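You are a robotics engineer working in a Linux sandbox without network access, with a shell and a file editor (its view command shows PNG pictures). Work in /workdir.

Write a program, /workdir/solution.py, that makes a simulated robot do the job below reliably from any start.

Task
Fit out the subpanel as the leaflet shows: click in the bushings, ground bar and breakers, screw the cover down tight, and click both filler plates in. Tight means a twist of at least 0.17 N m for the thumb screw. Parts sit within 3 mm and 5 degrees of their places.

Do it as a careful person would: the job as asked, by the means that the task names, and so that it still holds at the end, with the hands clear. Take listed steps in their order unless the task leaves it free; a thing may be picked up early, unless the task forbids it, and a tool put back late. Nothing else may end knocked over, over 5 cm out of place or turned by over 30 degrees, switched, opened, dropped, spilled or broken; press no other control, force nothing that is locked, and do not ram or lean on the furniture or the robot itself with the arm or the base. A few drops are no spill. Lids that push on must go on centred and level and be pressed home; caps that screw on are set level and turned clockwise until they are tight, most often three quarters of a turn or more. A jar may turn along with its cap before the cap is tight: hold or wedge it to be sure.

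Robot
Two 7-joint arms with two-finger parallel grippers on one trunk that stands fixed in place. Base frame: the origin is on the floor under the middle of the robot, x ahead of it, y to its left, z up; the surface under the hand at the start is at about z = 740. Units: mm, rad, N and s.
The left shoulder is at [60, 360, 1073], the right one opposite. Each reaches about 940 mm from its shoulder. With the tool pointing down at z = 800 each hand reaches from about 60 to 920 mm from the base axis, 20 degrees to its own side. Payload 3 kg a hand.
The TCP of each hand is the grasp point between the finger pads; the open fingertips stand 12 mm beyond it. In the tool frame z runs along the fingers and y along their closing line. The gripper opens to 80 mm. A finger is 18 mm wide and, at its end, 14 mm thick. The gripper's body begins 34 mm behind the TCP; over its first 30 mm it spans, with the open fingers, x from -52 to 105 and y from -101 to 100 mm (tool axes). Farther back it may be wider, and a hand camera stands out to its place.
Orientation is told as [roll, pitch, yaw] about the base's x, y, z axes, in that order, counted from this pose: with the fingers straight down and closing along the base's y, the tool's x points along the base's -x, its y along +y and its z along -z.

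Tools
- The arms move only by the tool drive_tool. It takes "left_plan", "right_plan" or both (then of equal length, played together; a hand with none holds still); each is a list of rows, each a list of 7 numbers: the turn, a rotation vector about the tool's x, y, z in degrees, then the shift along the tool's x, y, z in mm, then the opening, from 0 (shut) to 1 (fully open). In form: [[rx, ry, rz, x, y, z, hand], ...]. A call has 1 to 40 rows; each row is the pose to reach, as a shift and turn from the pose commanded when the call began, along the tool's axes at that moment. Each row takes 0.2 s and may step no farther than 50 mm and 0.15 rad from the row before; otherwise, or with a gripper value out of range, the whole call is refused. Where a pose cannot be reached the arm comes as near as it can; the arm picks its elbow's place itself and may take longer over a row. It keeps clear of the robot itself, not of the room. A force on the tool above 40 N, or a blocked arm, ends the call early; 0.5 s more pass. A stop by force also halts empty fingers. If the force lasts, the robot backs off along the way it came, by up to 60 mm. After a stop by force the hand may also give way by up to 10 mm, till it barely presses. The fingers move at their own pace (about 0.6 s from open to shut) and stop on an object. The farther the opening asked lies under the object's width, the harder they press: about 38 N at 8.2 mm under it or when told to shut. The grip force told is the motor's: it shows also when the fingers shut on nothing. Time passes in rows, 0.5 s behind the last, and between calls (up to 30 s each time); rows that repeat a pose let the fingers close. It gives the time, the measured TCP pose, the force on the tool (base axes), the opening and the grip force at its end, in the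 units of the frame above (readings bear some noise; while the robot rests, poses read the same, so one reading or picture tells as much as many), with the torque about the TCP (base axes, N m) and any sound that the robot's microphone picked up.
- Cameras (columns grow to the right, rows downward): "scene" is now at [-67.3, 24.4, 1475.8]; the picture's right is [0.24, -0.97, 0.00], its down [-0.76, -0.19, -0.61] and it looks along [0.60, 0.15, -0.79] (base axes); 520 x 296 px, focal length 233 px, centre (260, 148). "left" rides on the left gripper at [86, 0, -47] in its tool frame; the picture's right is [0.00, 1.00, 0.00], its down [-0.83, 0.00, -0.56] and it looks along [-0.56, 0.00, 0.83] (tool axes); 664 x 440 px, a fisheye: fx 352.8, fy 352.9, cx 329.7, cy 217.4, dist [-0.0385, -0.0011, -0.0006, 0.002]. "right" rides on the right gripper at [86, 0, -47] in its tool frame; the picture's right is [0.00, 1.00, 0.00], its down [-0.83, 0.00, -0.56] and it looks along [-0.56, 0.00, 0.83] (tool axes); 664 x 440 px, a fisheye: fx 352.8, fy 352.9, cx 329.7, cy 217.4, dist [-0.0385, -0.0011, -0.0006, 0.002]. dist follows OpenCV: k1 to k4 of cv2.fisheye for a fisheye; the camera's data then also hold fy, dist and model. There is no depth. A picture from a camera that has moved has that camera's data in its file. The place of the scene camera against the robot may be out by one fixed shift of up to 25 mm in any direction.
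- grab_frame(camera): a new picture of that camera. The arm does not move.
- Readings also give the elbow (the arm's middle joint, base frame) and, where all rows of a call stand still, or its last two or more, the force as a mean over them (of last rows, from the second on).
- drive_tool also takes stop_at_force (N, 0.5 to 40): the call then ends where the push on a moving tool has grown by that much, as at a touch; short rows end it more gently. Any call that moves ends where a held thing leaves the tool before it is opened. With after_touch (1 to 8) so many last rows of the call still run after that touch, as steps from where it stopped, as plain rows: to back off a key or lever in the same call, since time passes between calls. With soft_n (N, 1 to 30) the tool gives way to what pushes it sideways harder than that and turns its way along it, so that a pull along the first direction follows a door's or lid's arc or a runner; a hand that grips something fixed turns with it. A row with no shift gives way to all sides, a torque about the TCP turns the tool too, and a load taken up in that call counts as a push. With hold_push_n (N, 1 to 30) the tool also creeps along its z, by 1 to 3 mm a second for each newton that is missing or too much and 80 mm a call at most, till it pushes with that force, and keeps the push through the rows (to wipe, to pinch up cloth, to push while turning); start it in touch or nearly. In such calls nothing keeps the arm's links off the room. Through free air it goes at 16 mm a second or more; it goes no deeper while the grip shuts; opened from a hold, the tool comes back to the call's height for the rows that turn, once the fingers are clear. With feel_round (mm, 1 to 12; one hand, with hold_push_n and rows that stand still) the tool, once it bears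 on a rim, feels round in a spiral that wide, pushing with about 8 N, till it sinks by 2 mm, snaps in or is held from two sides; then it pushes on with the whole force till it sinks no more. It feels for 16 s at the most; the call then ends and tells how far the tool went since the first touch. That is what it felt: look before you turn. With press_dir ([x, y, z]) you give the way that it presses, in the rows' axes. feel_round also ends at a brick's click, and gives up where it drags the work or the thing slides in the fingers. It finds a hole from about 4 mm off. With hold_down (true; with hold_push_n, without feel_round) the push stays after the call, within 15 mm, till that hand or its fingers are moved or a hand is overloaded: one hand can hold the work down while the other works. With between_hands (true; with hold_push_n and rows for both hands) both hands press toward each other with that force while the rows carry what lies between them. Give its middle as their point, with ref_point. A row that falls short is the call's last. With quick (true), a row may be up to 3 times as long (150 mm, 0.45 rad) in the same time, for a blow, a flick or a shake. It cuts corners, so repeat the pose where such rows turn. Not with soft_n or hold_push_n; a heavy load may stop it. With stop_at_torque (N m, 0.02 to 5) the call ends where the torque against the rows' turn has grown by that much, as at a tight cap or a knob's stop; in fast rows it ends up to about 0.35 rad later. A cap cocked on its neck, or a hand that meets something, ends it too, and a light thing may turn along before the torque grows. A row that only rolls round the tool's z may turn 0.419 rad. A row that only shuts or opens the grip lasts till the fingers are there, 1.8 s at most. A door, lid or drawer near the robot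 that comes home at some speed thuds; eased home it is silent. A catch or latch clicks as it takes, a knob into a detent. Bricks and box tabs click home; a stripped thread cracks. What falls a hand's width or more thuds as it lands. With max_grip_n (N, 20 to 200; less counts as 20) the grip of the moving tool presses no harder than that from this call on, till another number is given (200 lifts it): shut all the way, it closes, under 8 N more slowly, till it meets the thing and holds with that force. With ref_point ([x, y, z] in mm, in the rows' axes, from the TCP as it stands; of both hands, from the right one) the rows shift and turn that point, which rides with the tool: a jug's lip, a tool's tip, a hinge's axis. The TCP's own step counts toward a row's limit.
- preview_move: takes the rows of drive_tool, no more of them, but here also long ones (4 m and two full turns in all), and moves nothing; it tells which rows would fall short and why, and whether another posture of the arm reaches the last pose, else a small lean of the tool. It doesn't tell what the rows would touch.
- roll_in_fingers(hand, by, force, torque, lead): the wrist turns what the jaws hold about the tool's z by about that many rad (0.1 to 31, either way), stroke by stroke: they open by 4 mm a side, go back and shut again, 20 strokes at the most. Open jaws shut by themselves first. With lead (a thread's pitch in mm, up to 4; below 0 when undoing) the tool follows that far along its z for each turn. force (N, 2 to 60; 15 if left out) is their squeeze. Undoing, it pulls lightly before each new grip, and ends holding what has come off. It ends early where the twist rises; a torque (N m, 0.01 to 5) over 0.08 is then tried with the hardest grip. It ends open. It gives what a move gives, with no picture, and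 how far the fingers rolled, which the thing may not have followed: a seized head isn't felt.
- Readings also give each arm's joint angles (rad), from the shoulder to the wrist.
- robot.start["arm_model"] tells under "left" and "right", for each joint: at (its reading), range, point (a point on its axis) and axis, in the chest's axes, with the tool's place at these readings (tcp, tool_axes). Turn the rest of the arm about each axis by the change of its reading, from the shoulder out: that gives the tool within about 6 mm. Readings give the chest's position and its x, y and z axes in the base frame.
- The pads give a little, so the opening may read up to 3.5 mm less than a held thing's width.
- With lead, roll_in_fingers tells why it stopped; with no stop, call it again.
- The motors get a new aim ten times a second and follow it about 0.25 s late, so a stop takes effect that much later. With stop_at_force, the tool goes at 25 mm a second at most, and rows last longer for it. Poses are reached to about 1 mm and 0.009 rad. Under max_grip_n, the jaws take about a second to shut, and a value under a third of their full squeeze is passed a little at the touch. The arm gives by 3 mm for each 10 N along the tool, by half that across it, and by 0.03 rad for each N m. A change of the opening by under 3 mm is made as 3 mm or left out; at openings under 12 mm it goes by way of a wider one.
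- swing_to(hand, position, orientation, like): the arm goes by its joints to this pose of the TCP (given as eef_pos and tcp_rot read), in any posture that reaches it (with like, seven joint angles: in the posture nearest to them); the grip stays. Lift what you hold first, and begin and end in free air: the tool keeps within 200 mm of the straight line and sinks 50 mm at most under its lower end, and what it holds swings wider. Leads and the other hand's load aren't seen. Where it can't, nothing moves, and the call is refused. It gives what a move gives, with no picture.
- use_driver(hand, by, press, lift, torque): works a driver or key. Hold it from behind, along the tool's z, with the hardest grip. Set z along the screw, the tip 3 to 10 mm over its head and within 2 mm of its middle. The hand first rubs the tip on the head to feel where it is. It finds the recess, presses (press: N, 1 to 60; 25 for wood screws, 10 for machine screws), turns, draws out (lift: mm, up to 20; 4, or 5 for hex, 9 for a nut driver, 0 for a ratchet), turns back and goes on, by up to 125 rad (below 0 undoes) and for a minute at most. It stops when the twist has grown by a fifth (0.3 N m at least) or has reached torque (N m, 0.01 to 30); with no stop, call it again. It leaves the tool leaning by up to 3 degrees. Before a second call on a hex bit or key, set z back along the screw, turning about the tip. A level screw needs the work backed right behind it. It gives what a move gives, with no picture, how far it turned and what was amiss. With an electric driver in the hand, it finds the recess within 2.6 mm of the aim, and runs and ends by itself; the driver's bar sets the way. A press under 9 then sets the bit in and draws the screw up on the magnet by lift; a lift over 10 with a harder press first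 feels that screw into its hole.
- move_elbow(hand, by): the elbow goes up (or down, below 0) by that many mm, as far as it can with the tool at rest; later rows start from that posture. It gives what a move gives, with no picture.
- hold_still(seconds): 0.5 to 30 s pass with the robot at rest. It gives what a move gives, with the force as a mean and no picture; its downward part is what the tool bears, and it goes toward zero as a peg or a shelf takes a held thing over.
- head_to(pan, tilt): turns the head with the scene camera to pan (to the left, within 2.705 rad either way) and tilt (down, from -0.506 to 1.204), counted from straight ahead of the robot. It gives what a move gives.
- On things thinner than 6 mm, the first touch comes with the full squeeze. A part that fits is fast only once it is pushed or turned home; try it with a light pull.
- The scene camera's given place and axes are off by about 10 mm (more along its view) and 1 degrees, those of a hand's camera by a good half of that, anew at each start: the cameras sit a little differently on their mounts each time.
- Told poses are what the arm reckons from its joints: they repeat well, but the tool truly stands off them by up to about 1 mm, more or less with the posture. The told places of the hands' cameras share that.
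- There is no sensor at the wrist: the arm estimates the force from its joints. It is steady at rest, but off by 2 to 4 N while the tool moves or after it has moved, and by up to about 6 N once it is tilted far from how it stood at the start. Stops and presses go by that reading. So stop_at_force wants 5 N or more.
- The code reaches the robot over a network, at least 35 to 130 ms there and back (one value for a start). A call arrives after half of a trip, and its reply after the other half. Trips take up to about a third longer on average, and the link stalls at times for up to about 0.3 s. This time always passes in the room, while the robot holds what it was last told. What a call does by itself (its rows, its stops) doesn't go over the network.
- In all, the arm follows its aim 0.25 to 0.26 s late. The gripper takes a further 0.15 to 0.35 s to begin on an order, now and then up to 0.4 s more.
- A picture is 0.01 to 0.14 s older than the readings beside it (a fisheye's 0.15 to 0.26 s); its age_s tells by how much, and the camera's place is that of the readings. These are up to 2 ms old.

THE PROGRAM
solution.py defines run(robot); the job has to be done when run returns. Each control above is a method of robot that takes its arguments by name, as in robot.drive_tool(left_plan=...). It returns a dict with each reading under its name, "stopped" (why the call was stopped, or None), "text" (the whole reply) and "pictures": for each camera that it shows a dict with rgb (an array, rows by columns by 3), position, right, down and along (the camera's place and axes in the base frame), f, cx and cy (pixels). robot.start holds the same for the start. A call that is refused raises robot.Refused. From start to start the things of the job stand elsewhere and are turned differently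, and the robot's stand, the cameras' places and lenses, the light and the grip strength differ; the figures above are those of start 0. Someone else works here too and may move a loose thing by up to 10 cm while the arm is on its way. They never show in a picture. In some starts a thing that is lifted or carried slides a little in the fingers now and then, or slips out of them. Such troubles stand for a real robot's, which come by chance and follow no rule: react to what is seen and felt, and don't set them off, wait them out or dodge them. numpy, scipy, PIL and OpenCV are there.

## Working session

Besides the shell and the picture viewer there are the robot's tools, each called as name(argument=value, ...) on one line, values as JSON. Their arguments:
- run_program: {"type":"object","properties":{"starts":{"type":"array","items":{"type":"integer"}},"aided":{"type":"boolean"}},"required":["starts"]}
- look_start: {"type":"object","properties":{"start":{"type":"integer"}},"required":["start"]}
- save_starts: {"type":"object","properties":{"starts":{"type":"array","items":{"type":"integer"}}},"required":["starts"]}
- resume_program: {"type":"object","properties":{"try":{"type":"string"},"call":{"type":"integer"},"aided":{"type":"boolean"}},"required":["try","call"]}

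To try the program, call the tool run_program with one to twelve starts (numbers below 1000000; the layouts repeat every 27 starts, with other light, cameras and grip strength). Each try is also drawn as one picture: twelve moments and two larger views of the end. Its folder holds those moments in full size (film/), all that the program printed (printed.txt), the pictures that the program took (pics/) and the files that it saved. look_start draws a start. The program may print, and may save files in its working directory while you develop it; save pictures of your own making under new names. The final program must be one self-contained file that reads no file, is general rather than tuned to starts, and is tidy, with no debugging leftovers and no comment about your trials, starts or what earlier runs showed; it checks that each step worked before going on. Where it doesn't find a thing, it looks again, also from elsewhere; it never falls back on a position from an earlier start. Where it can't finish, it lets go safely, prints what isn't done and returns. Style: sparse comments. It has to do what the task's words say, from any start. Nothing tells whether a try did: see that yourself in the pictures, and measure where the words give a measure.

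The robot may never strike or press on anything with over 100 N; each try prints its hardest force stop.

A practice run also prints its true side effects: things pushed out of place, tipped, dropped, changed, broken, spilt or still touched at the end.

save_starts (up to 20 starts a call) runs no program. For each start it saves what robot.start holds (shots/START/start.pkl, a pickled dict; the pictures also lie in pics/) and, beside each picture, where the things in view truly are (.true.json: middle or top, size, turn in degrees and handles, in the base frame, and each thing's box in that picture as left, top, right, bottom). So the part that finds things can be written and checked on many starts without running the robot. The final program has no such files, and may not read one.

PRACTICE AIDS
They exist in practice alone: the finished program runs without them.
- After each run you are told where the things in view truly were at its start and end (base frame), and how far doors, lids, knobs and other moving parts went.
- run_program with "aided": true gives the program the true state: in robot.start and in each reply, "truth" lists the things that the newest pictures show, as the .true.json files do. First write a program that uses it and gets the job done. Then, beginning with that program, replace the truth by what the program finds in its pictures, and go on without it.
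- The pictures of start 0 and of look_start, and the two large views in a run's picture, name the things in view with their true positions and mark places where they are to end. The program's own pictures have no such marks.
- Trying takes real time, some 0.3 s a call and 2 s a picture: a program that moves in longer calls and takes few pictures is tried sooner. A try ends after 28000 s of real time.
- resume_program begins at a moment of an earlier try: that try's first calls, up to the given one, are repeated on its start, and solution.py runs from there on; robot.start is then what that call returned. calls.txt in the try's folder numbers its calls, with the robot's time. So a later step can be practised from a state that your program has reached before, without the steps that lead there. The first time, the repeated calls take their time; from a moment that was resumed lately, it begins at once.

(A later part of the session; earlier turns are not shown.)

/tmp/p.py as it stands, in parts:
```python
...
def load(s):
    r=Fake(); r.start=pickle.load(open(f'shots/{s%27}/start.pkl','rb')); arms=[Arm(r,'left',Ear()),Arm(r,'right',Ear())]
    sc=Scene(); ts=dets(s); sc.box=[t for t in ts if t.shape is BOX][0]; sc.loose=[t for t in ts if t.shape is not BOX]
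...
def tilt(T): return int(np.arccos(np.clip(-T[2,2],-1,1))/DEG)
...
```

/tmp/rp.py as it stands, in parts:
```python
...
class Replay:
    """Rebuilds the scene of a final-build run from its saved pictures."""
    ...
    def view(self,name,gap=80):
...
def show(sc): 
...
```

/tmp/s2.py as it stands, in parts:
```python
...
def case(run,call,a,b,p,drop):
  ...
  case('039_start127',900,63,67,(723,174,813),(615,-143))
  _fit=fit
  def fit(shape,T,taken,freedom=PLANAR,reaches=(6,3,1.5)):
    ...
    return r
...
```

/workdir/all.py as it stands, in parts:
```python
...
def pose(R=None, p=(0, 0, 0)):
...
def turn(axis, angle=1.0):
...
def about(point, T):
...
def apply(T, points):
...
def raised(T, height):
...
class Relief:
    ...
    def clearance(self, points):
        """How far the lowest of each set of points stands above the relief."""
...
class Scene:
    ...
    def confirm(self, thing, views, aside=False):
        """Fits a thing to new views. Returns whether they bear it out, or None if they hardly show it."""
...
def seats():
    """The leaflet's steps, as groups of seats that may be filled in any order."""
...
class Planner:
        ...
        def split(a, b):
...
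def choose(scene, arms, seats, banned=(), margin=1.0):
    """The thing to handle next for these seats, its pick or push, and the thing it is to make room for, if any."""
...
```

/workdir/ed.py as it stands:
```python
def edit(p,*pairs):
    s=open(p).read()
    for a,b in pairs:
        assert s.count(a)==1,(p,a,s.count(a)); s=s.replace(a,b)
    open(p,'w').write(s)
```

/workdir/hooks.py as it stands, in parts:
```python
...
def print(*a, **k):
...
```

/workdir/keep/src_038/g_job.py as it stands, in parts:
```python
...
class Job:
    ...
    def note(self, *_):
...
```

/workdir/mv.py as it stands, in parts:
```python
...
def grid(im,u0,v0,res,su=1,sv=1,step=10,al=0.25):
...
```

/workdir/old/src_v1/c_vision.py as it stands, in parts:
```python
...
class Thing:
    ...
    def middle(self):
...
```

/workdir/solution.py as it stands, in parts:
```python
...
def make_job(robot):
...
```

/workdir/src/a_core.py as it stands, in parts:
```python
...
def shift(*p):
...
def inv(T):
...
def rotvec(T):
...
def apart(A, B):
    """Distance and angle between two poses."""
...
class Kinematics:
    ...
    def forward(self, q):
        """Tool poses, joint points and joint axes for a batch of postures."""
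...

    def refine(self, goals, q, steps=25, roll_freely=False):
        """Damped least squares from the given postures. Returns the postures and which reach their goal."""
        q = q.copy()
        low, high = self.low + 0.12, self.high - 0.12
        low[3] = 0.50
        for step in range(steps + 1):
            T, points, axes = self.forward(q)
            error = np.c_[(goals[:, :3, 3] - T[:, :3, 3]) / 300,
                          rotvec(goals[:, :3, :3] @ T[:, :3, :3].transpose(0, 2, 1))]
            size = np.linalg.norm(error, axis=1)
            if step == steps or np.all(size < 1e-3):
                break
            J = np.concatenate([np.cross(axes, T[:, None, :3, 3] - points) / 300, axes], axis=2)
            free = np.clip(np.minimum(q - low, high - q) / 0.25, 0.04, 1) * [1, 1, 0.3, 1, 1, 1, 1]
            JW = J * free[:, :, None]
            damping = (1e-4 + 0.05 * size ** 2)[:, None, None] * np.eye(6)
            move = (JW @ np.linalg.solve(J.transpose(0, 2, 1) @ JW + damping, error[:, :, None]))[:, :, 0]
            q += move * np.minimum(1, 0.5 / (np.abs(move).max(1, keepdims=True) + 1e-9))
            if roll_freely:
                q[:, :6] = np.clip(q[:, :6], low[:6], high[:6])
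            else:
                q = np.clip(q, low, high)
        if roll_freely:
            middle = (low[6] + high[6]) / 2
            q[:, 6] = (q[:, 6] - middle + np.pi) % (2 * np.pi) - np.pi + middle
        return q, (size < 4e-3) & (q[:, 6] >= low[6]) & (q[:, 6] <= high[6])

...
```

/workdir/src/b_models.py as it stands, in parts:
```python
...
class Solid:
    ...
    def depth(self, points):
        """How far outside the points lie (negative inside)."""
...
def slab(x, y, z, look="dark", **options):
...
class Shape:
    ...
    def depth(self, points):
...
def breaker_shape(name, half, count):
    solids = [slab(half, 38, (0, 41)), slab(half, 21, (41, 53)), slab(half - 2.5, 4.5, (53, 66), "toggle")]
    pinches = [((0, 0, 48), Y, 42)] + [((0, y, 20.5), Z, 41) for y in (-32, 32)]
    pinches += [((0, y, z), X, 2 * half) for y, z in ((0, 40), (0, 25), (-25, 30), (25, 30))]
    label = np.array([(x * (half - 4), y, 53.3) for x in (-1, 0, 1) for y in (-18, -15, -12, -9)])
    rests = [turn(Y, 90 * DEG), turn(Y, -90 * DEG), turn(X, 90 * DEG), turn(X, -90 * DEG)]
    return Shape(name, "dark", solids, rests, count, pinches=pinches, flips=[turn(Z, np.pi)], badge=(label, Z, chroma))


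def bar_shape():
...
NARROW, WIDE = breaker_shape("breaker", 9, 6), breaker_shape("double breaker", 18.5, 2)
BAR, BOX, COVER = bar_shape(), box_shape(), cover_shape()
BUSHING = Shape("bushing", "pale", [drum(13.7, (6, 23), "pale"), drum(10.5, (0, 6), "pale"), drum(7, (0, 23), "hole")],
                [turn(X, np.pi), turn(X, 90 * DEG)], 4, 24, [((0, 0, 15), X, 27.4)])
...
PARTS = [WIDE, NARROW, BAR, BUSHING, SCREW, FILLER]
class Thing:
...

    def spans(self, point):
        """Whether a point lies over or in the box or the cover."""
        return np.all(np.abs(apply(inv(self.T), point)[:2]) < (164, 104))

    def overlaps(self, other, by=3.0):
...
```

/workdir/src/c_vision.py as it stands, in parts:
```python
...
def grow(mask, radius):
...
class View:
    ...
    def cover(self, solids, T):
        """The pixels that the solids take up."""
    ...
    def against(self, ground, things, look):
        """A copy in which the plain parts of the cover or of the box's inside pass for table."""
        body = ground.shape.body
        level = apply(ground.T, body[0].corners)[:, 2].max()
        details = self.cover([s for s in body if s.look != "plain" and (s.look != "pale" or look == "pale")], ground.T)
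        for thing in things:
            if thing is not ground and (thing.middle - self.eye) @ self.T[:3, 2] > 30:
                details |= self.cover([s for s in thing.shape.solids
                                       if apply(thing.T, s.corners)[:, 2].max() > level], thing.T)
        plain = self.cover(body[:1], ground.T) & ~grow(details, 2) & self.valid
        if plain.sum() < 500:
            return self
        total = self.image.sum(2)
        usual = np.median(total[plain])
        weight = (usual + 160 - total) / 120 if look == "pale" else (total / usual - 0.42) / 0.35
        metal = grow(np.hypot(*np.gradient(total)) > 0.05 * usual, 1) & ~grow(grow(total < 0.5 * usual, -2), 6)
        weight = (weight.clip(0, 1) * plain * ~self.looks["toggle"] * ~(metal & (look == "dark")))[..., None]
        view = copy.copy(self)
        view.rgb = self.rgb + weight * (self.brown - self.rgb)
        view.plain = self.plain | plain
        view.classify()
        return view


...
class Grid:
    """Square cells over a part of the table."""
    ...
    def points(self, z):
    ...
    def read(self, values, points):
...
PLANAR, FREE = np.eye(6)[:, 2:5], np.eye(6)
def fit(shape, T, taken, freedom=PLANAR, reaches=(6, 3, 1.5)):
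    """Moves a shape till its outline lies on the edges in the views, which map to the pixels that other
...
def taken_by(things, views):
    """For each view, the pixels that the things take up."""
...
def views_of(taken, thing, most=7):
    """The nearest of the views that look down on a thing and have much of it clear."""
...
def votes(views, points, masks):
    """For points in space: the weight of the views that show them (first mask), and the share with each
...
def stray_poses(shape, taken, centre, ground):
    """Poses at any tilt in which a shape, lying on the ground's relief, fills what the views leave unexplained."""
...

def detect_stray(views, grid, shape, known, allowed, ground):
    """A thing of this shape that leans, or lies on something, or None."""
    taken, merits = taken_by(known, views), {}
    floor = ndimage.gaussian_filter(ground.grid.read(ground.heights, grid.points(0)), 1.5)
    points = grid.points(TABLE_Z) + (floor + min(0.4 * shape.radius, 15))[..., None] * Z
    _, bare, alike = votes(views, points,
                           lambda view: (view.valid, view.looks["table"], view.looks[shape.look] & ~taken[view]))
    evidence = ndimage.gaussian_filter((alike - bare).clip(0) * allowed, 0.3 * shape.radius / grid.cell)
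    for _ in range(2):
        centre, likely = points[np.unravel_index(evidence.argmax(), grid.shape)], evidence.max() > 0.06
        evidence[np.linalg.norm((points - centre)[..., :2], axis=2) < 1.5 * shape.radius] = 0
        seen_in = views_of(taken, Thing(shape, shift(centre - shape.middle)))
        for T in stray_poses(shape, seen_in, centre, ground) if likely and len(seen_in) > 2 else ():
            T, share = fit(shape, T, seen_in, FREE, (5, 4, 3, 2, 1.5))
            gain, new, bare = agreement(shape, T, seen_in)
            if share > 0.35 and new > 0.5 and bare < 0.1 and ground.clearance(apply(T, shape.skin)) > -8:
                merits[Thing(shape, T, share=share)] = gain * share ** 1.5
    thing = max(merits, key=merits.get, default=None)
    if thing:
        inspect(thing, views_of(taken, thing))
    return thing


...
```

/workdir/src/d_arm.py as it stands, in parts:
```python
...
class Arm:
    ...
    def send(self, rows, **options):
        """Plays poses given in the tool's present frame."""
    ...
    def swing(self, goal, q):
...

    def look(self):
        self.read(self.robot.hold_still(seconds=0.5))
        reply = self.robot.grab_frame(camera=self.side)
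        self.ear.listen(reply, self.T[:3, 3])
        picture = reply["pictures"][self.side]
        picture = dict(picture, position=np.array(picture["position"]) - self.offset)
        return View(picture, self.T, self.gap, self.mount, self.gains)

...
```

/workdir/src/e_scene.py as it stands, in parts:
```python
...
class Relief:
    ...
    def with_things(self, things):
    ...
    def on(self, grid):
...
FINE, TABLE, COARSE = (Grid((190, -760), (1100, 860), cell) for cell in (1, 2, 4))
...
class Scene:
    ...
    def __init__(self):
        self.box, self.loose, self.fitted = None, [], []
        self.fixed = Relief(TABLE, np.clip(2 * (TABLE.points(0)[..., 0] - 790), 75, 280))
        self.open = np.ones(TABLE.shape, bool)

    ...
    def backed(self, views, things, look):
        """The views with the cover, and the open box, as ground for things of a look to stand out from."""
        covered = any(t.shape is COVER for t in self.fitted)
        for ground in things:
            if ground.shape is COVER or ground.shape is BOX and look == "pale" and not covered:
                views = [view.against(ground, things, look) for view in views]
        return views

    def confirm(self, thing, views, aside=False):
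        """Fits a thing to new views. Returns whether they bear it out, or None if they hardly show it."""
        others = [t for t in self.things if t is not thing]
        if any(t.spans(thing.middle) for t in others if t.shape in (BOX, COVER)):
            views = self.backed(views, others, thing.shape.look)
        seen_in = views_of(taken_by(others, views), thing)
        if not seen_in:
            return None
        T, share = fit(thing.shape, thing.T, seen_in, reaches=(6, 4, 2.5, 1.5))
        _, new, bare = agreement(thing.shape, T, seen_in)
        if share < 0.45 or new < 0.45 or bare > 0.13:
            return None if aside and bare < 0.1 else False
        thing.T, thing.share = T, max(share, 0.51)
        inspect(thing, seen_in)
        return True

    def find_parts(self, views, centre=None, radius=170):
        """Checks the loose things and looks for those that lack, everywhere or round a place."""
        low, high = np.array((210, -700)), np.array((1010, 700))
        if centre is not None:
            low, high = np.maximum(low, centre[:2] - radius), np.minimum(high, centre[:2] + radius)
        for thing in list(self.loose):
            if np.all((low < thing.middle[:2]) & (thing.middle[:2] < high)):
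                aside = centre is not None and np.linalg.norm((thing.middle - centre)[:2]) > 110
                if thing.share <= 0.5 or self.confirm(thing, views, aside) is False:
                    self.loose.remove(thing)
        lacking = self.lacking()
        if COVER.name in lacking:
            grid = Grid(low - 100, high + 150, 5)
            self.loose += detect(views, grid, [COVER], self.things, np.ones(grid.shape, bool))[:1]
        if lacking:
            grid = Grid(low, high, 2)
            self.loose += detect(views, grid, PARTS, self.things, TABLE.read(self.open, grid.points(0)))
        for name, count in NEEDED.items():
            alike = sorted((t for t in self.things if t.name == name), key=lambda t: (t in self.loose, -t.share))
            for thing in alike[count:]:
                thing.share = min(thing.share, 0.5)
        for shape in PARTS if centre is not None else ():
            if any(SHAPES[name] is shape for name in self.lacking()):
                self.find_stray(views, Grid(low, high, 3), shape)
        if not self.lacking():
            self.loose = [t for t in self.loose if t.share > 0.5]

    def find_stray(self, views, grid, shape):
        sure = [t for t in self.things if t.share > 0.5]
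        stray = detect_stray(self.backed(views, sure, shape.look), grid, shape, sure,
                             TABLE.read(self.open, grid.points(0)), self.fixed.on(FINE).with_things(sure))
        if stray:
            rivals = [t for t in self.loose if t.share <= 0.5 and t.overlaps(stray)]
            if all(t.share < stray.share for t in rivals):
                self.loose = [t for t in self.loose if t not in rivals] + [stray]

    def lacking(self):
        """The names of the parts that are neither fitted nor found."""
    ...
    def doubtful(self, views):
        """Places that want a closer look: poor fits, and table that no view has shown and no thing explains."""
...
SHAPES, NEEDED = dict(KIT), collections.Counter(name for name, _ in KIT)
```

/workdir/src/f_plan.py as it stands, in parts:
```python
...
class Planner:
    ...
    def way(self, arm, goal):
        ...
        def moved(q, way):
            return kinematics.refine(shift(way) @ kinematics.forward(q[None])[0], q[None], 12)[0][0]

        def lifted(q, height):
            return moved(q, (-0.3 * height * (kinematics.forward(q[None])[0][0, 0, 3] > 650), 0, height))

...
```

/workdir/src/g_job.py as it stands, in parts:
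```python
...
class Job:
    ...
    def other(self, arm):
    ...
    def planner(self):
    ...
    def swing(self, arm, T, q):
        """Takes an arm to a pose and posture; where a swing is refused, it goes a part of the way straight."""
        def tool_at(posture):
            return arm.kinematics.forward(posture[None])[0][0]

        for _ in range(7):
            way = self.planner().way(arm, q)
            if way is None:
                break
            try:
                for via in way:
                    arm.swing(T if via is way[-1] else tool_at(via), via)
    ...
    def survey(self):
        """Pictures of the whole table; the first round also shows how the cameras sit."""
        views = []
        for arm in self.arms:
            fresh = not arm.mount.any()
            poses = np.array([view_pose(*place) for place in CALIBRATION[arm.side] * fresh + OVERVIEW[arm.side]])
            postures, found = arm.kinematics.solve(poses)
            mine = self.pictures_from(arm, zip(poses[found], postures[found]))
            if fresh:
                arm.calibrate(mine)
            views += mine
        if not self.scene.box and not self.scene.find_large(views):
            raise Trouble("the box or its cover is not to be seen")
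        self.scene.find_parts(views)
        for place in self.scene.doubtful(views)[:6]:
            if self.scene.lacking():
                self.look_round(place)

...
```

```bash
cd /workdir && export OMP_NUM_THREADS=1 && cp keep/src_041/d_arm.py src/d_arm.py && python - <<'EOF'
from ed import edit
edit('src/d_arm.py',('''    def look(self):
''','''    def carry(self, way):
        """Takes a load through these postures at a gentle pace, so that it is not thrown if it slips.
        Returns whether the arm kept to them."""
        postures = np.vstack([np.linspace(a, b, 500) for a, b in itertools.pairwise([self.q, *way])])
        poses = self.kinematics.forward(postures)[0]
        steps = inv(poses[:-1]) @ poses[1:]
        time = np.r_[0, np.cumsum(np.maximum(np.linalg.norm(steps[:, :3, 3], axis=1) / 32,
                                             np.linalg.norm(rotvec(steps), axis=1) / 0.12))]
        rows = np.searchsorted(time, np.linspace(0, time[-1], int(time[-1]) + 2))
        try:
            for k in range(0, len(rows) - 1, 16):
                if np.abs(self.q - postures[rows[k]]).max() > 0.3:
                    self.swing(self.T, postures[rows[k]])
                some = rows[k + 1:k + 17]
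                self.send(inv(self.kinematics.tool_at(self.q)) @ poses[some])
                self.note_carry = getattr(self, "note_carry", []) + [(round(float(np.abs(self.q - postures[some[-1]]).max()), 2), round(apart(self.T, poses[some[-1]])[0]))]
                if self.stopped or np.abs(self.q - postures[some[-1]]).max() > 0.9:
                    return False
        except self.robot.Refused:
            return False
        return apart(self.T, poses[-1])[0] < 20

    def look(self):
'''))
edit('src/a_core.py',('''    def refine(self''','''    def tool_at(self, q):
        return self.forward(q[None])[0][0]

    def refine(self'''))
edit('src/g_job.py',('''        def tool_at(posture):
            return arm.kinematics.forward(posture[None])[0][0]

        for _ in range(7):
            way = self.planner().way(arm, q)
            if way is None:
                break
            try:
''','''        tool_at = arm.kinematics.tool_at
        for attempt in range(7):
            way = self.planner().way(arm, q)
            if way is None:
                break
            if arm.thing and attempt == 0:
                way = way[-1:] if arm.carry(way) else []
                self.note("carry", None, None, (len(way), arm.__dict__.pop("note_carry", None)), arm.T)
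            try:
'''))
edit('src/f_plan.py',('''kinematics.refine(shift(way) @ kinematics.forward(q[None])[0], q[None], 12)[0][0]''','''kinematics.refine(shift(way) @ kinematics.tool_at(q)[None], q[None], 12)[0][0]'''),
 ('''(kinematics.forward(q[None])[0][0, 0, 3] > 650)''','''(kinematics.tool_at(q)[0, 3] > 650)'''))
EOF
grep -n "def slab\|def drum" -A3 src/b_models.py | head -14; grep -n "\.body\|\"plain\"" src/*.py | cut -c1-170
```

```text
48:def slab(x, y, z, look="dark", **options):
49-    return Solid(list(itertools.product(both(x), both(y), both(z))), look, **options)
50-
51-
52:def drum(radius, z, look="dark", x=0.0, sides=24):
53-    ring = np.arange(sides) * 2 * np.pi / sides
54-    return Solid([(x + radius * np.cos(a), radius * np.sin(a), h) for a in ring for h in z], look)
55-
src/b_models.py:81:        self.round, self.body = self.symmetry > 2, self.body or self.solids
src/b_models.py:148:    body = [slab(160, 100, (0, 10.5), "plain"), slab(121, 43, (0, 35), "plain"),
src/b_models.py:149:            slab(60, (-84, -66), (0, 24), "plain"), ears,
src/b_models.py:161:                 body=[slab(164, 104, (0, 10), "plain"), slot, handle, slab(116, (28, 81), (9, 10), "pale")])
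src/c_vision.py:101:        body = ground.shape.body
src/c_vision.py:103:        details = self.cover([s for s in body if s.look != "plain" and (s.look != "pale" or look == "pale")], ground.T)
src/e_scene.py:25:            self.add([s for s in thing.shape.body if s.look != "hole"], thing.T)
```

```bash
cd /workdir && export OMP_NUM_THREADS=1 && grep -n "spans" src/*.py | cut -c1-150 && python - <<'EOF'
from ed import edit
edit('src/b_models.py',('''    solids = [slab(half, 38, (0, 41)), slab(half, 21, (41, 53)), slab(half - 2.5, 4.5, (53, 66), "toggle")]
''','''    solids, body = ([slab(half, 38, (0, 41), look), slab(half, 21, (41, 53), look),
                     slab(half - 2.5, 4.5, (53, 66), "toggle")] for look in ("dark", "plain"))
'''),('''    return Shape(name, "dark", solids, rests, count, pinches=pinches, flips=[turn(Z, np.pi)], badge=(label, Z, chroma))
''','''    return Shape(name, "dark", solids, rests, count, pinches=pinches, flips=[turn(Z, np.pi)],
                 badge=(label, Z, chroma), body=body)
'''),('''    def spans(self, point):
        """Whether a point lies over or in the box or the cover."""
        return np.all(np.abs(apply(inv(self.T), point)[:2]) < (164, 104))
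''','''    def bears(self, other):
        """Whether another thing lies on this one, or in it."""
        if self.shape in (BOX, COVER):
            return np.all(np.abs(apply(inv(self.T), other.middle)[:2]) < (164, 104))
        return self.depth(apply(other.T, other.shape.skin) - 8 * Z).min() < -3
'''))
edit('src/c_vision.py',('''        """A copy in which the plain parts of the cover or of the box's inside pass for table."""''','''        """A copy in which the plain parts of a thing that others may lie on pass for table."""'''),
('''        plain = self.cover(body[:1], ground.T) & ~grow(details, 2) & self.valid
''','''        plain = self.cover([s for s in body if s.look == "plain"], ground.T) & ~grow(details, 2) & self.valid
'''),
('''def detect_stray(views, grid, shape, known, allowed, ground):
    """A thing of this shape that leans, or lies on something, or None."""
    taken, merits = taken_by(known, views), {}
    floor''','''def stray_places(taken, grid, shape, allowed, ground):
    """Up to two places on the ground's relief where the views show a shape's look, and no thing explains it."""
    floor'''),
('''    _, bare, alike = votes(views, points,
                           lambda view: (view.valid, view.looks["table"], view.looks[shape.look] & ~taken[view]))
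    evidence = ndimage.gaussian_filter((alike - bare).clip(0) * allowed, 0.3 * shape.radius / grid.cell)
    for _ in range(2):
        centre, likely = points[np.unravel_index(evidence.argmax(), grid.shape)], evidence.max() > 0.06
        evidence[np.linalg.norm((points - centre)[..., :2], axis=2) < 1.5 * shape.radius] = 0
        seen_in = views_of(taken, Thing(shape, shift(centre - shape.middle)))
        for T in stray_poses(shape, seen_in, centre, ground) if likely and len(seen_in) > 2 else ():
''','''    _, bare, alike = votes(taken, points,
                           lambda view: (view.valid, view.looks["table"], view.looks[shape.look] & ~taken[view]))
    evidence, places = ndimage.gaussian_filter((alike - bare).clip(0) * allowed, 0.3 * shape.radius / grid.cell), []
    while len(places) < 2 and evidence.max() > 0.06:
        places.append(points[np.unravel_index(evidence.argmax(), grid.shape)])
        evidence[np.linalg.norm((points - places[-1])[..., :2], axis=2) < 1.5 * shape.radius] = 0
    return places


def detect_stray(taken, places, shape, ground):
    """A thing of this shape that leans, or lies on something, at one of the places; or None."""
    merits = {}
    for centre in places:
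        seen_in = views_of(taken, Thing(shape, shift(centre - shape.middle)))
        for T in stray_poses(shape, seen_in, centre, ground) if len(seen_in) > 2 else ():
'''))
edit('src/e_scene.py',('''        """The views with the cover, and the open box, as ground for things of a look to stand out from."""
        covered = any(t.shape is COVER for t in self.fitted)
        for ground in things:
            if ground.shape is COVER or ground.shape is BOX and look == "pale" and not covered:
''','''        """The views with the cover, the open box and the breakers as ground for things of a look to stand out from."""
        covered = any(t.shape is COVER for t in self.fitted)
        for ground in things:
            if ground.shape is COVER or ground.shape in (BOX, NARROW, WIDE) and look == "pale" and not covered:
'''),('''        if any(t.spans(thing.middle) for t in others if t.shape in (BOX, COVER)):
''','''        if any(t.bears(thing) for t in others):
'''),('''        for shape in PARTS if centre is not None else ():
            if any(SHAPES[name] is shape for name in self.lacking()):
                self.find_stray(views, Grid(low, high, 3), shape)
''','''        self.suspects = []
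        for shape in PARTS:
            if any(SHAPES[name] is shape for name in self.lacking()):
                self.find_stray(views, Grid(low, high, 3), shape, centre is not None)
'''),('''    def find_stray(self, views, grid, shape):
        sure = [t for t in self.things if t.share > 0.5]
        stray = detect_stray(self.backed(views, sure, shape.look), grid, shape, sure,
                             TABLE.read(self.open, grid.points(0)), self.fixed.on(FINE).with_things(sure))
        if stray:
''','''    def find_stray(self, views, grid, shape, near):
        """Notes where a part may lie that is not flat on the table; in near views, looks for its pose."""
        sure = [t for t in self.things if t.share > 0.5]
        taken, ground = taken_by(sure, self.backed(views, sure, shape.look)), self.fixed.on(FINE).with_things(sure)
        places = stray_places(taken, grid, shape, TABLE.read(self.open, grid.points(0)), ground)
        self.suspects += places
        stray = near and detect_stray(taken, places, shape, ground)
        if stray:
'''),('''        self.box, self.loose, self.fitted = None, [], []
''','''        self.box, self.loose, self.fitted, self.suspects = None, [], [], []
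'''))
edit('src/g_job.py',('''        for place in self.scene.doubtful(views)[:6]:
''','''        for place in self.scene.doubtful(views)[:6] + self.scene.suspects[:4]:
'''))
EOF
python build.py; cat dev.py | head -8 | cut -c1-200
cat > /tmp/a3.py <<'EOF'
exec(open('/tmp/rp.py').read())
R=Replay('042_start141'); sc=R.sc
nums=[int(n.split('_')[0]) for n in R.names]
sc.loose=[t for t in sc.loose if t.shape not in (BAR,BUSHING)]
g=seats()
for s in g[0]: sc.fitted.append(Thing(BUSHING,sc.box.T@s.home))
vs=[R.view(n) for n in nums if 364<=n<=416]
t0=time.time(); sc.find_parts(vs); print(sc.lacking(),[p.round(0) for p in sc.suspects],time.time()-t0)
vs=[R.view(n) for n in (391,394,407,410,413,416,357)]
t0=time.time(); sc.find_parts(vs,np.array([421.,-163,780])); print(sc.lacking(),[p.round(0) for p in sc.suspects],time.time()-t0); show(sc)
EOF
python /tmp/a3.py
```

```text
src/b_models.py:194:    def spans(self, point):
src/e_scene.py:123:        if any(t.spans(thing.middle) for t in others if t.shape in (BOX, COVER)):
2719 lines
import glob,pickle,time,sys
exec(compile(''.join(open(f).read() for f in sorted(glob.glob('/workdir/src/*.py'))),'all.py','exec'))
open('/workdir/all.py','w').write(''.join(open(f).read() for f in sorted(glob.glob('/workdir/src/*.py'))))
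np.set_printoptions(precision=2,suppress=True,linewidth=160)
def toolpose(r,h): return pose(Rotation.from_euler('xyz',r[h+'_tcp_rot']).as_matrix()@DOWN,r[h+'_eef_pos'])
def survey(f):
    o=pickle.load(open(f,'rb')); vs={'left':[],'right':[]}; tr={}
    for e in o:
['ground bar'] [array([ 414., -163.,  792.]), array([957., 401., 757.])] 10.640809059143066
[] [array([ 416., -162.,  792.])] 4.569738149642944
   cover [587.6 468.8 759. ] [0. 0. 1.] 0.83
   green double breaker [ 635.4 -391.1  758.5] [-0.71  0.71  0.  ] 0.8
   orange double breaker [ 412.9 -188.6  758.5] [-0.9  -0.44  0.  ] 0.73
   blue breaker [ 377.5 -316.7  749. ] [-1.    0.08  0.  ] 0.92
   yellow breaker [ 447.3 -411.7  749. ] [-0.1  -0.99  0.  ] 0.87
   red breaker [ 562.3 -238.7  749. ] [0.18 0.98 0.  ] 0.94
   yellow breaker [ 701.5 -161.8  749. ] [ 0.05 -1.    0.  ] 0.79
   blue breaker [ 882.1 -264.5  749. ] [0.33 0.94 0.  ] 0.79
   red breaker [ 918.2 -146.2  773. ] [0. 0. 1.] 0.85
   filler plate [ 722.1 -267.6  750.8] [0. 0. 1.] 0.97
   thumb screw [797.9 -69.8 755. ] [0. 0. 1.] 0.98
   thumb screw [795.9   6.5 755. ] [0. 0. 1.] 0.99
   thumb screw [ 634.  -236.8  755. ] [0. 0. 1.] 0.94
   thumb screw [ 549.6 -143.9  755. ] [0. 0. 1.] 0.97
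   filler plate [814.3 143.6 750.8] [0. 0. 1.] 0.98
   ground bar [ 419.2 -162.6  787.1] [-0.03  0.79 -0.61] 0.7
lacking []
```

```bash
cd /workdir && export OMP_NUM_THREADS=1 && cat > withmodel.py <<'EOF'
import sys,pickle,zlib,base64
m=pickle.load(open(f'/workdir/shots/{int(sys.argv[1])%27}/start.pkl','rb'))['arm_model']
open('/workdir/solution.py','a').write(f"\n_mj=make_job\ndef make_job(robot):\n    robot.start.setdefault('arm_model', pickle.loads(zlib.decompress(base64.b64decode({base64.b64encode(zlib.compress(pickle.dumps(m))).decode()!r}))))\n    return _mj(robot)\n")
EOF
python build.py skip=bushing steps=5 && python withmodel.py 141
```

```text
2719 lines
```

resume_program(try="042_start141", call=297)

```text
start 141: the program ran to its end; ended at 1065 s after 323 calls; force stops 0; side effects: none; picture: runs/044_start141/film.png
truly, at the start (base frame, mm): panel cover middle [588.0, 469.0, 759.0], turned -34.0 degrees; cable bushing middle [438.0, -59.0, 751.0], turned 147.0 degrees; cable bushing middle [878.0, -384.0, 751.0], turned -66.0 degrees; cable bushing middle [781.0, -287.0, 751.0], turned 178.0 degrees; ground bar middle [768.0, 199.0, 745.0], turned -125.0 degrees; fifty amp breaker middle [415.0, -188.0, 759.0], turned -137.0 degrees; thirty amp breaker middle [637.0, -391.0, 759.0], turned 153.0 degrees; twenty amp breaker middle [563.0, -239.0, 749.0], turned 98.0 degrees; ground fault breaker middle [702.0, -161.0, 749.0], turned -69.0 degrees; fifteen amp breaker middle [379.0, -317.0, 749.0], turned -166.0 degrees; twenty amp breaker middle [919.0, -146.0, 773.0], turned -179.0 degrees; ground fault breaker middle [448.0, -411.0, 749.0], turned -78.0 degrees; fifteen amp breaker middle [883.0, -265.0, 749.0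], turned -136.0 degrees; thumb screw middle [799.0, -70.0, 755.0], turned -79.0 degrees; thumb screw middle [635.0, -237.0, 755.0], turned -145.0 degrees; thumb screw middle [797.0, 6.0, 755.0], turned -40.0 degrees
truly, at the end (base frame, mm): 
173 the ground bar slipped out of the right hand
242 the ground bar slipped out of the right hand
305 the ground bar slipped out of the left hand
323 END call 323 t 1064.5 wall 427 caught 0 MB 1074
```

```bash
cd /workdir && grep -v refused runs/044_start141/full.txt | cut -c1-190
```

```text
   [113|36] look ['bushing', 'bushing', 'bushing', 'bushing'] [ 934. -127.  740.] [0. 0. 0.]
   [128|41] look ['bushing', 'bushing', 'bushing', 'bushing'] [ 960.  -580.   747.2] [0. 0. 0.]
   [144|45] look ['bushing', 'bushing', 'bushing', 'bushing'] [966.  401.  749.4] [0. 0. 0.]
== call 144 t=769 wall=206 ground bar
  pick ground bar left [ 309. -227.  755.] tilt 0 w 16 
   [149|46] pick 0.53 [-0.6 -0.   0.5] [0.  0.1 0. ]
  pass_over  right [445.  18. 957.] tilt 24 w 10 
   [156|46] carry (1, [(0.12, 1), (0.25, 2)]) [514.   39.3 964.1] [ -2.  141.4 -92.8]
  put_down  right [341.  78. 756.] tilt 0 w 10 
      [173] drive_tool heard: thud 
      [173] drive_tool stopped in row 4 (right hand): the held thing left the tool 
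the ground bar slipped out of the right hand
   [192|51] look ['bushing', 'bushing', 'bushing', 'bushing'] [387.2  53.4 928.4] [0. 0. 0.]
== call 192 t=849 wall=273 ground bar
  pick ground bar right [368. 204. 755.] tilt 0 w 16 
   [199|52] pick 0.83 [0.4 0.  0.6] [0.  0.4 0. ]
  pass_over  left [ 373.   -7. 1011.] tilt 38 w 10 
   [207|52] carry (1, [(0.14, 2), (0.19, 1), (0.2, 0)]) [ 437.7  -26.  1003. ] [ -11.6 -157.1  -77. ]
  put_down  left [370.  -3. 756.] tilt 0 w 10 
   [223|52] carry (1, [(0.02, 1)]) [368.8  -2.6 881.2] [-127.2 -126.8   -0.3]
   [227|52] down 0.03 [ 0.   0.2 -0. ] [ 0.  -0.2 -0.2]
== call 230 t=921 wall=328 ground bar
  pick ground bar right [370.  40. 760.] tilt 0 w 10 
   [237|53] pick 0.98 [-0.3  0.2  0. ] [-0.  -0.   0.3]
      [242] drive_tool stopped in row 4 (right hand): the held thing left the tool 
the ground bar slipped out of the right hand
   [263|58] look ['bushing', 'bushing', 'bushing', 'bushing'] [370.4  40.4 854.2] [0. 0. 0.]
== call 263 t=970 wall=360 ground bar
  push ground bar left [466.  54. 764.] tilt 33 w 0.0 (np.int64(24), array([-77.1, -21.2,   0. ]))
   [267|59] pick 0.92 [-0.5  0.   0.2] [ 0.  -0.2 -0. ]
   [270|59] pushed None [-0.   1.6 -1.2] [0.1 0.3 0.4]
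   [293|64] look ['bushing', 'bushing', 'bushing', 'bushing'] [373.  17. 745.] [0. 0. 0.]
== call 293 t=1023 wall=399 ground bar
  pick ground bar left [379.  27. 756.] tilt 14 w 16 
   [300|65] pick 0.71 [ 0.1  0.  -0.2] [ 0.  -0.4 -0. ]
      [305] drive_tool stopped in row 5 (left hand): the held thing left the tool 
the ground bar slipped out of the left hand
   [323|70] look ['bushing', 'bushing', 'bushing', 'bushing'] [378.9  28.1 881.2] [0. 0. 0.]
END call 323 t 1064.5 wall 427 caught 0 MB 1074
```

```bash
cd /workdir && export OMP_NUM_THREADS=1 && python - <<'EOF'
from ed import edit
edit('src/c_vision.py',('''            T, share = fit(shape, T, seen_in, FREE, (5, 4, 3, 2, 1.5))
            gain, new, bare = agreement(shape, T, seen_in)
            if share > 0.35 and new > 0.5 and bare < 0.1 and ground.clearance(apply(T, shape.skin)) > -8:
                merits[Thing(shape, T, share=share)] = gain * share ** 1.5
''','''            free = fit(shape, T, seen_in, FREE, (5, 4, 3, 2, 1.5))
            level = fit(shape, laid_flat(shape, free[0], ground), seen_in, reaches=(4, 2.5, 1.5))
            for (T, share), favour in ((free, 1), (level, 1.15)):
                gain, new, bare = agreement(shape, T, seen_in)
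                if share > 0.35 and new > 0.5 and bare < 0.1 and ground.clearance(apply(T, shape.skin)) > -8:
                    merits[Thing(shape, T, share=share)] = favour * gain * share ** 1.5
'''),('''def detect_stray(''','''def laid_flat(shape, T, ground):
    """The pose nearest to this one in which a shape rests level on the ground's relief."""
    ups = np.vstack([(rest @ shape.alike)[:, 2, :3] for rest in shape.rests]) @ T[:3, :3].T
    T = about(apply(T, shape.middle), pose(Rotation.align_vectors(Z, ups[ups[:, 2].argmax()])[0].as_matrix())) @ T
    return raised(T, -ground.clearance(apply(T, shape.skin)))


def detect_stray('''))
EOF
cat >> /tmp/a3.py <<'EOF'
_ag=agreement
def agreement(shape,T,taken):
    r=_ag(shape,T,taken)
    if shape is BAR: print('   ',apply(T,shape.middle).round(1),T[:3,2].round(2),np.round(r,2),round(fit(shape,T,taken,reaches=(1.5,))[1],2))
    return r
for ns in ((391,394,407,410,413,416,357),(391,394,407,413,357,354,351)):
    sc.loose=[t for t in sc.loose if t.shape is not BAR]
    vs=[R.view(n) for n in ns]; sc.find_parts(vs,np.array([421.,-163,780])); b=sc.loose[-1]; print(b.name,b.middle,b.T[:3,2],b.share)
print('confirm',[ (sc.confirm(b,[R.view(n)]),b.middle.round(1),round(b.share,2)) for n in (391,413,394)])
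arms=list(R.arms.values()); c=choose(sc,arms,g[1]); print(c and (c[0].name,c[1].arm.side,c[1].T[:3,3],tilt(c[1].T),c[1].width,c[1].end is None))
EOF
python /tmp/a3.py | grep -v "breaker\|screw\|filler\|cover"; sed -i 's/^  _fit=fit/  sys.exit()\n  _fit=fit/' /tmp/s2.py; cat > /tmp/s3.py <<'EOF'
exec(open('/tmp/s2.py').read().split("if __name__")[0])
case('039_start127',900,63,67,(723,174,813),(615,-143))
case('030_start19',185,34,38,(695,7,880),(796,-245))
case('030_start19',400,61,65,(695,57,880),(370,8))
EOF
python /tmp/s3.py
```

```text
['ground bar'] [array([ 414., -163.,  792.]), array([957., 401., 757.])] 10.679567098617554
[] [array([ 416., -162.,  792.])] 4.692783832550049
   ground bar [ 420.  -161.5  782. ] [-0.03  1.    0.  ] 0.96
lacking []
    [ 419.  -164.8  785.6] [ 0.01 -0.23 -0.97] [845.16   0.92   0.02] 0.42
    [ 419.  -163.3  785. ] [-0.  0. -1.] [911.16   0.92   0.02] 0.41
    [ 419.7 -164.2  785.6] [ 0.03 -0.94  0.34] [1102.5     0.96    0.01] 0.57
    [ 420.  -163.4  782. ] [ 0.03 -1.    0.  ] [1307.71    0.97    0.  ] 0.75
    [ 422.2 -164.3  785.4] [ 0.01 -0.16 -0.99] [872.86   0.93   0.02] 0.4
    [ 422.2 -163.2  785. ] [ 0. -0. -1.] [915.31   0.92   0.02] 0.41
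    [ 419.7 -160.4  782. ] [-0.    0.11  0.99] [947.94   0.96   0.  ] 0.61
    [ 419.9 -161.3  785. ] [0. 0. 1.] [936.95   0.93   0.01] 0.41
    [ 419.7 -161.9  784.4] [0.05 0.13 0.99] [902.71   0.94   0.02] 0.49
    [ 419.2 -162.4  785. ] [-0. -0.  1.] [943.81   0.95   0.01] 0.39
    [ 419.9 -161.3  782.4] [-0.03  1.    0.05] [1324.33    0.97    0.  ] 0.96
    [ 420.  -161.5  782. ] [-0.03  1.    0.  ] [1313.04    0.97    0.  ] 0.96
    [ 420.  -163.4  782.5] [ 0.03 -1.   -0.01] [1313.82    0.97    0.  ] 0.71
    [ 420.  -163.4  782. ] [ 0.03 -1.    0.  ] [1309.4     0.97    0.  ] 0.75
    [ 419.3 -161.8  786.1] [-0.05  0.78 -0.62] [1338.62    0.9     0.03] 0.76
    [ 420.  -161.5  782. ] [-0.03  1.    0.  ] [1308.96    0.97    0.  ] 0.96
ground bar [ 419.98 -161.46  782.  ] [-0.03  1.    0.  ] 0.9574468085106382
    [ 418.  -163.2  785.6] [-0.    0.04 -1.  ] [826.03   0.94   0.02] 0.45
    [ 419.  -163.3  785. ] [-0.  0. -1.] [855.56   0.95   0.02] 0.42
    [ 419.5 -163.8  781.6] [ 0.01 -0.34  0.94] [843.33   0.94   0.01] 0.61
    [ 418.7 -164.2  785. ] [0. 0. 1.] [868.06   0.95   0.01] 0.32
    [ 422.4 -163.8  785.4] [-0.01 -0.09 -1.  ] [851.64   0.94   0.02] 0.42
    [ 423.7 -163.2  785. ] [ 0. -0. -1.] [864.4    0.95   0.02] 0.44
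    [ 420.1 -165.2  780.6] [-0.01 -0.06  1.  ] [890.29   0.95   0.01] 0.62
    [ 419.5 -165.4  785. ] [0. 0. 1.] [812.57   0.92   0.02] 0.32
    [ 419.9 -161.   783.9] [-0.03  0.94  0.33] [1170.79    0.96    0.  ] 0.69
    [ 419.5 -161.5  782. ] [-0.03  1.    0.  ] [1230.35    0.97    0.  ] 0.98
    [ 419.8 -163.4  782. ] [ 0.04 -1.   -0.04] [1217.63    0.97    0.  ] 0.81
    [ 419.6 -163.5  782. ] [ 0.03 -1.    0.  ] [1227.81    0.97    0.  ] 0.83
    [ 419.7 -161.3  782. ] [-0.04  1.    0.07] [1225.96    0.97    0.  ] 0.94
    [ 419.5 -161.5  782. ] [-0.03  1.    0.  ] [1229.34    0.97    0.  ] 0.98
    [ 419.3 -164.2  788.1] [ 0.03 -0.81  0.59] [901.71   0.95   0.01] 0.54
    [ 419.6 -163.5  782. ] [ 0.03 -1.    0.  ] [1229.4     0.97    0.  ] 0.83
ground bar [ 419.49 -161.55  782.  ] [-0.03  1.    0.  ] 0.9848778596355178
    [ 420.2 -161.5  782. ] [-0.03  1.    0.  ] [1561.02    0.96    0.  ] 0.99
    [ 419.8 -161.7  782. ] [-0.06  1.    0.  ] [1441.74    0.96    0.  ] 0.65
    [ 419.8 -161.4  782. ] [-0.03  1.    0.  ] [1462.73    0.97    0.  ] 0.99
confirm [(True, array([ 420.2, -161.5,  782. ]), np.float64(0.99)), (True, array([ 419.8, -161.7,  782. ]), np.float64(0.65)), (True, array([ 419.8, -161.4,  782. ]), np.float64(0.99))]
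('ground bar', 'right', array([ 467.8 , -159.75,  788.  ]), 0, np.int64(16), True)
039_start127 [] [('thumb screw', array([-0.88,  0.44,  0.17]), array([729. , 171. , 822.5]), np.float64(0.75))]
030_start19 [] [('thumb screw', array([-0., -0.,  1.]), array([695.8,   6.8, 826. ]), np.float64(0.7))]
030_start19 [] [('filler plate', array([ 0., -0.,  1.]), array([695.9,  59.9, 821.8]), np.float64(0.89))]
```

```bash
cd /workdir && export OMP_NUM_THREADS=1 && python build.py
```

```text
2728 lines
```

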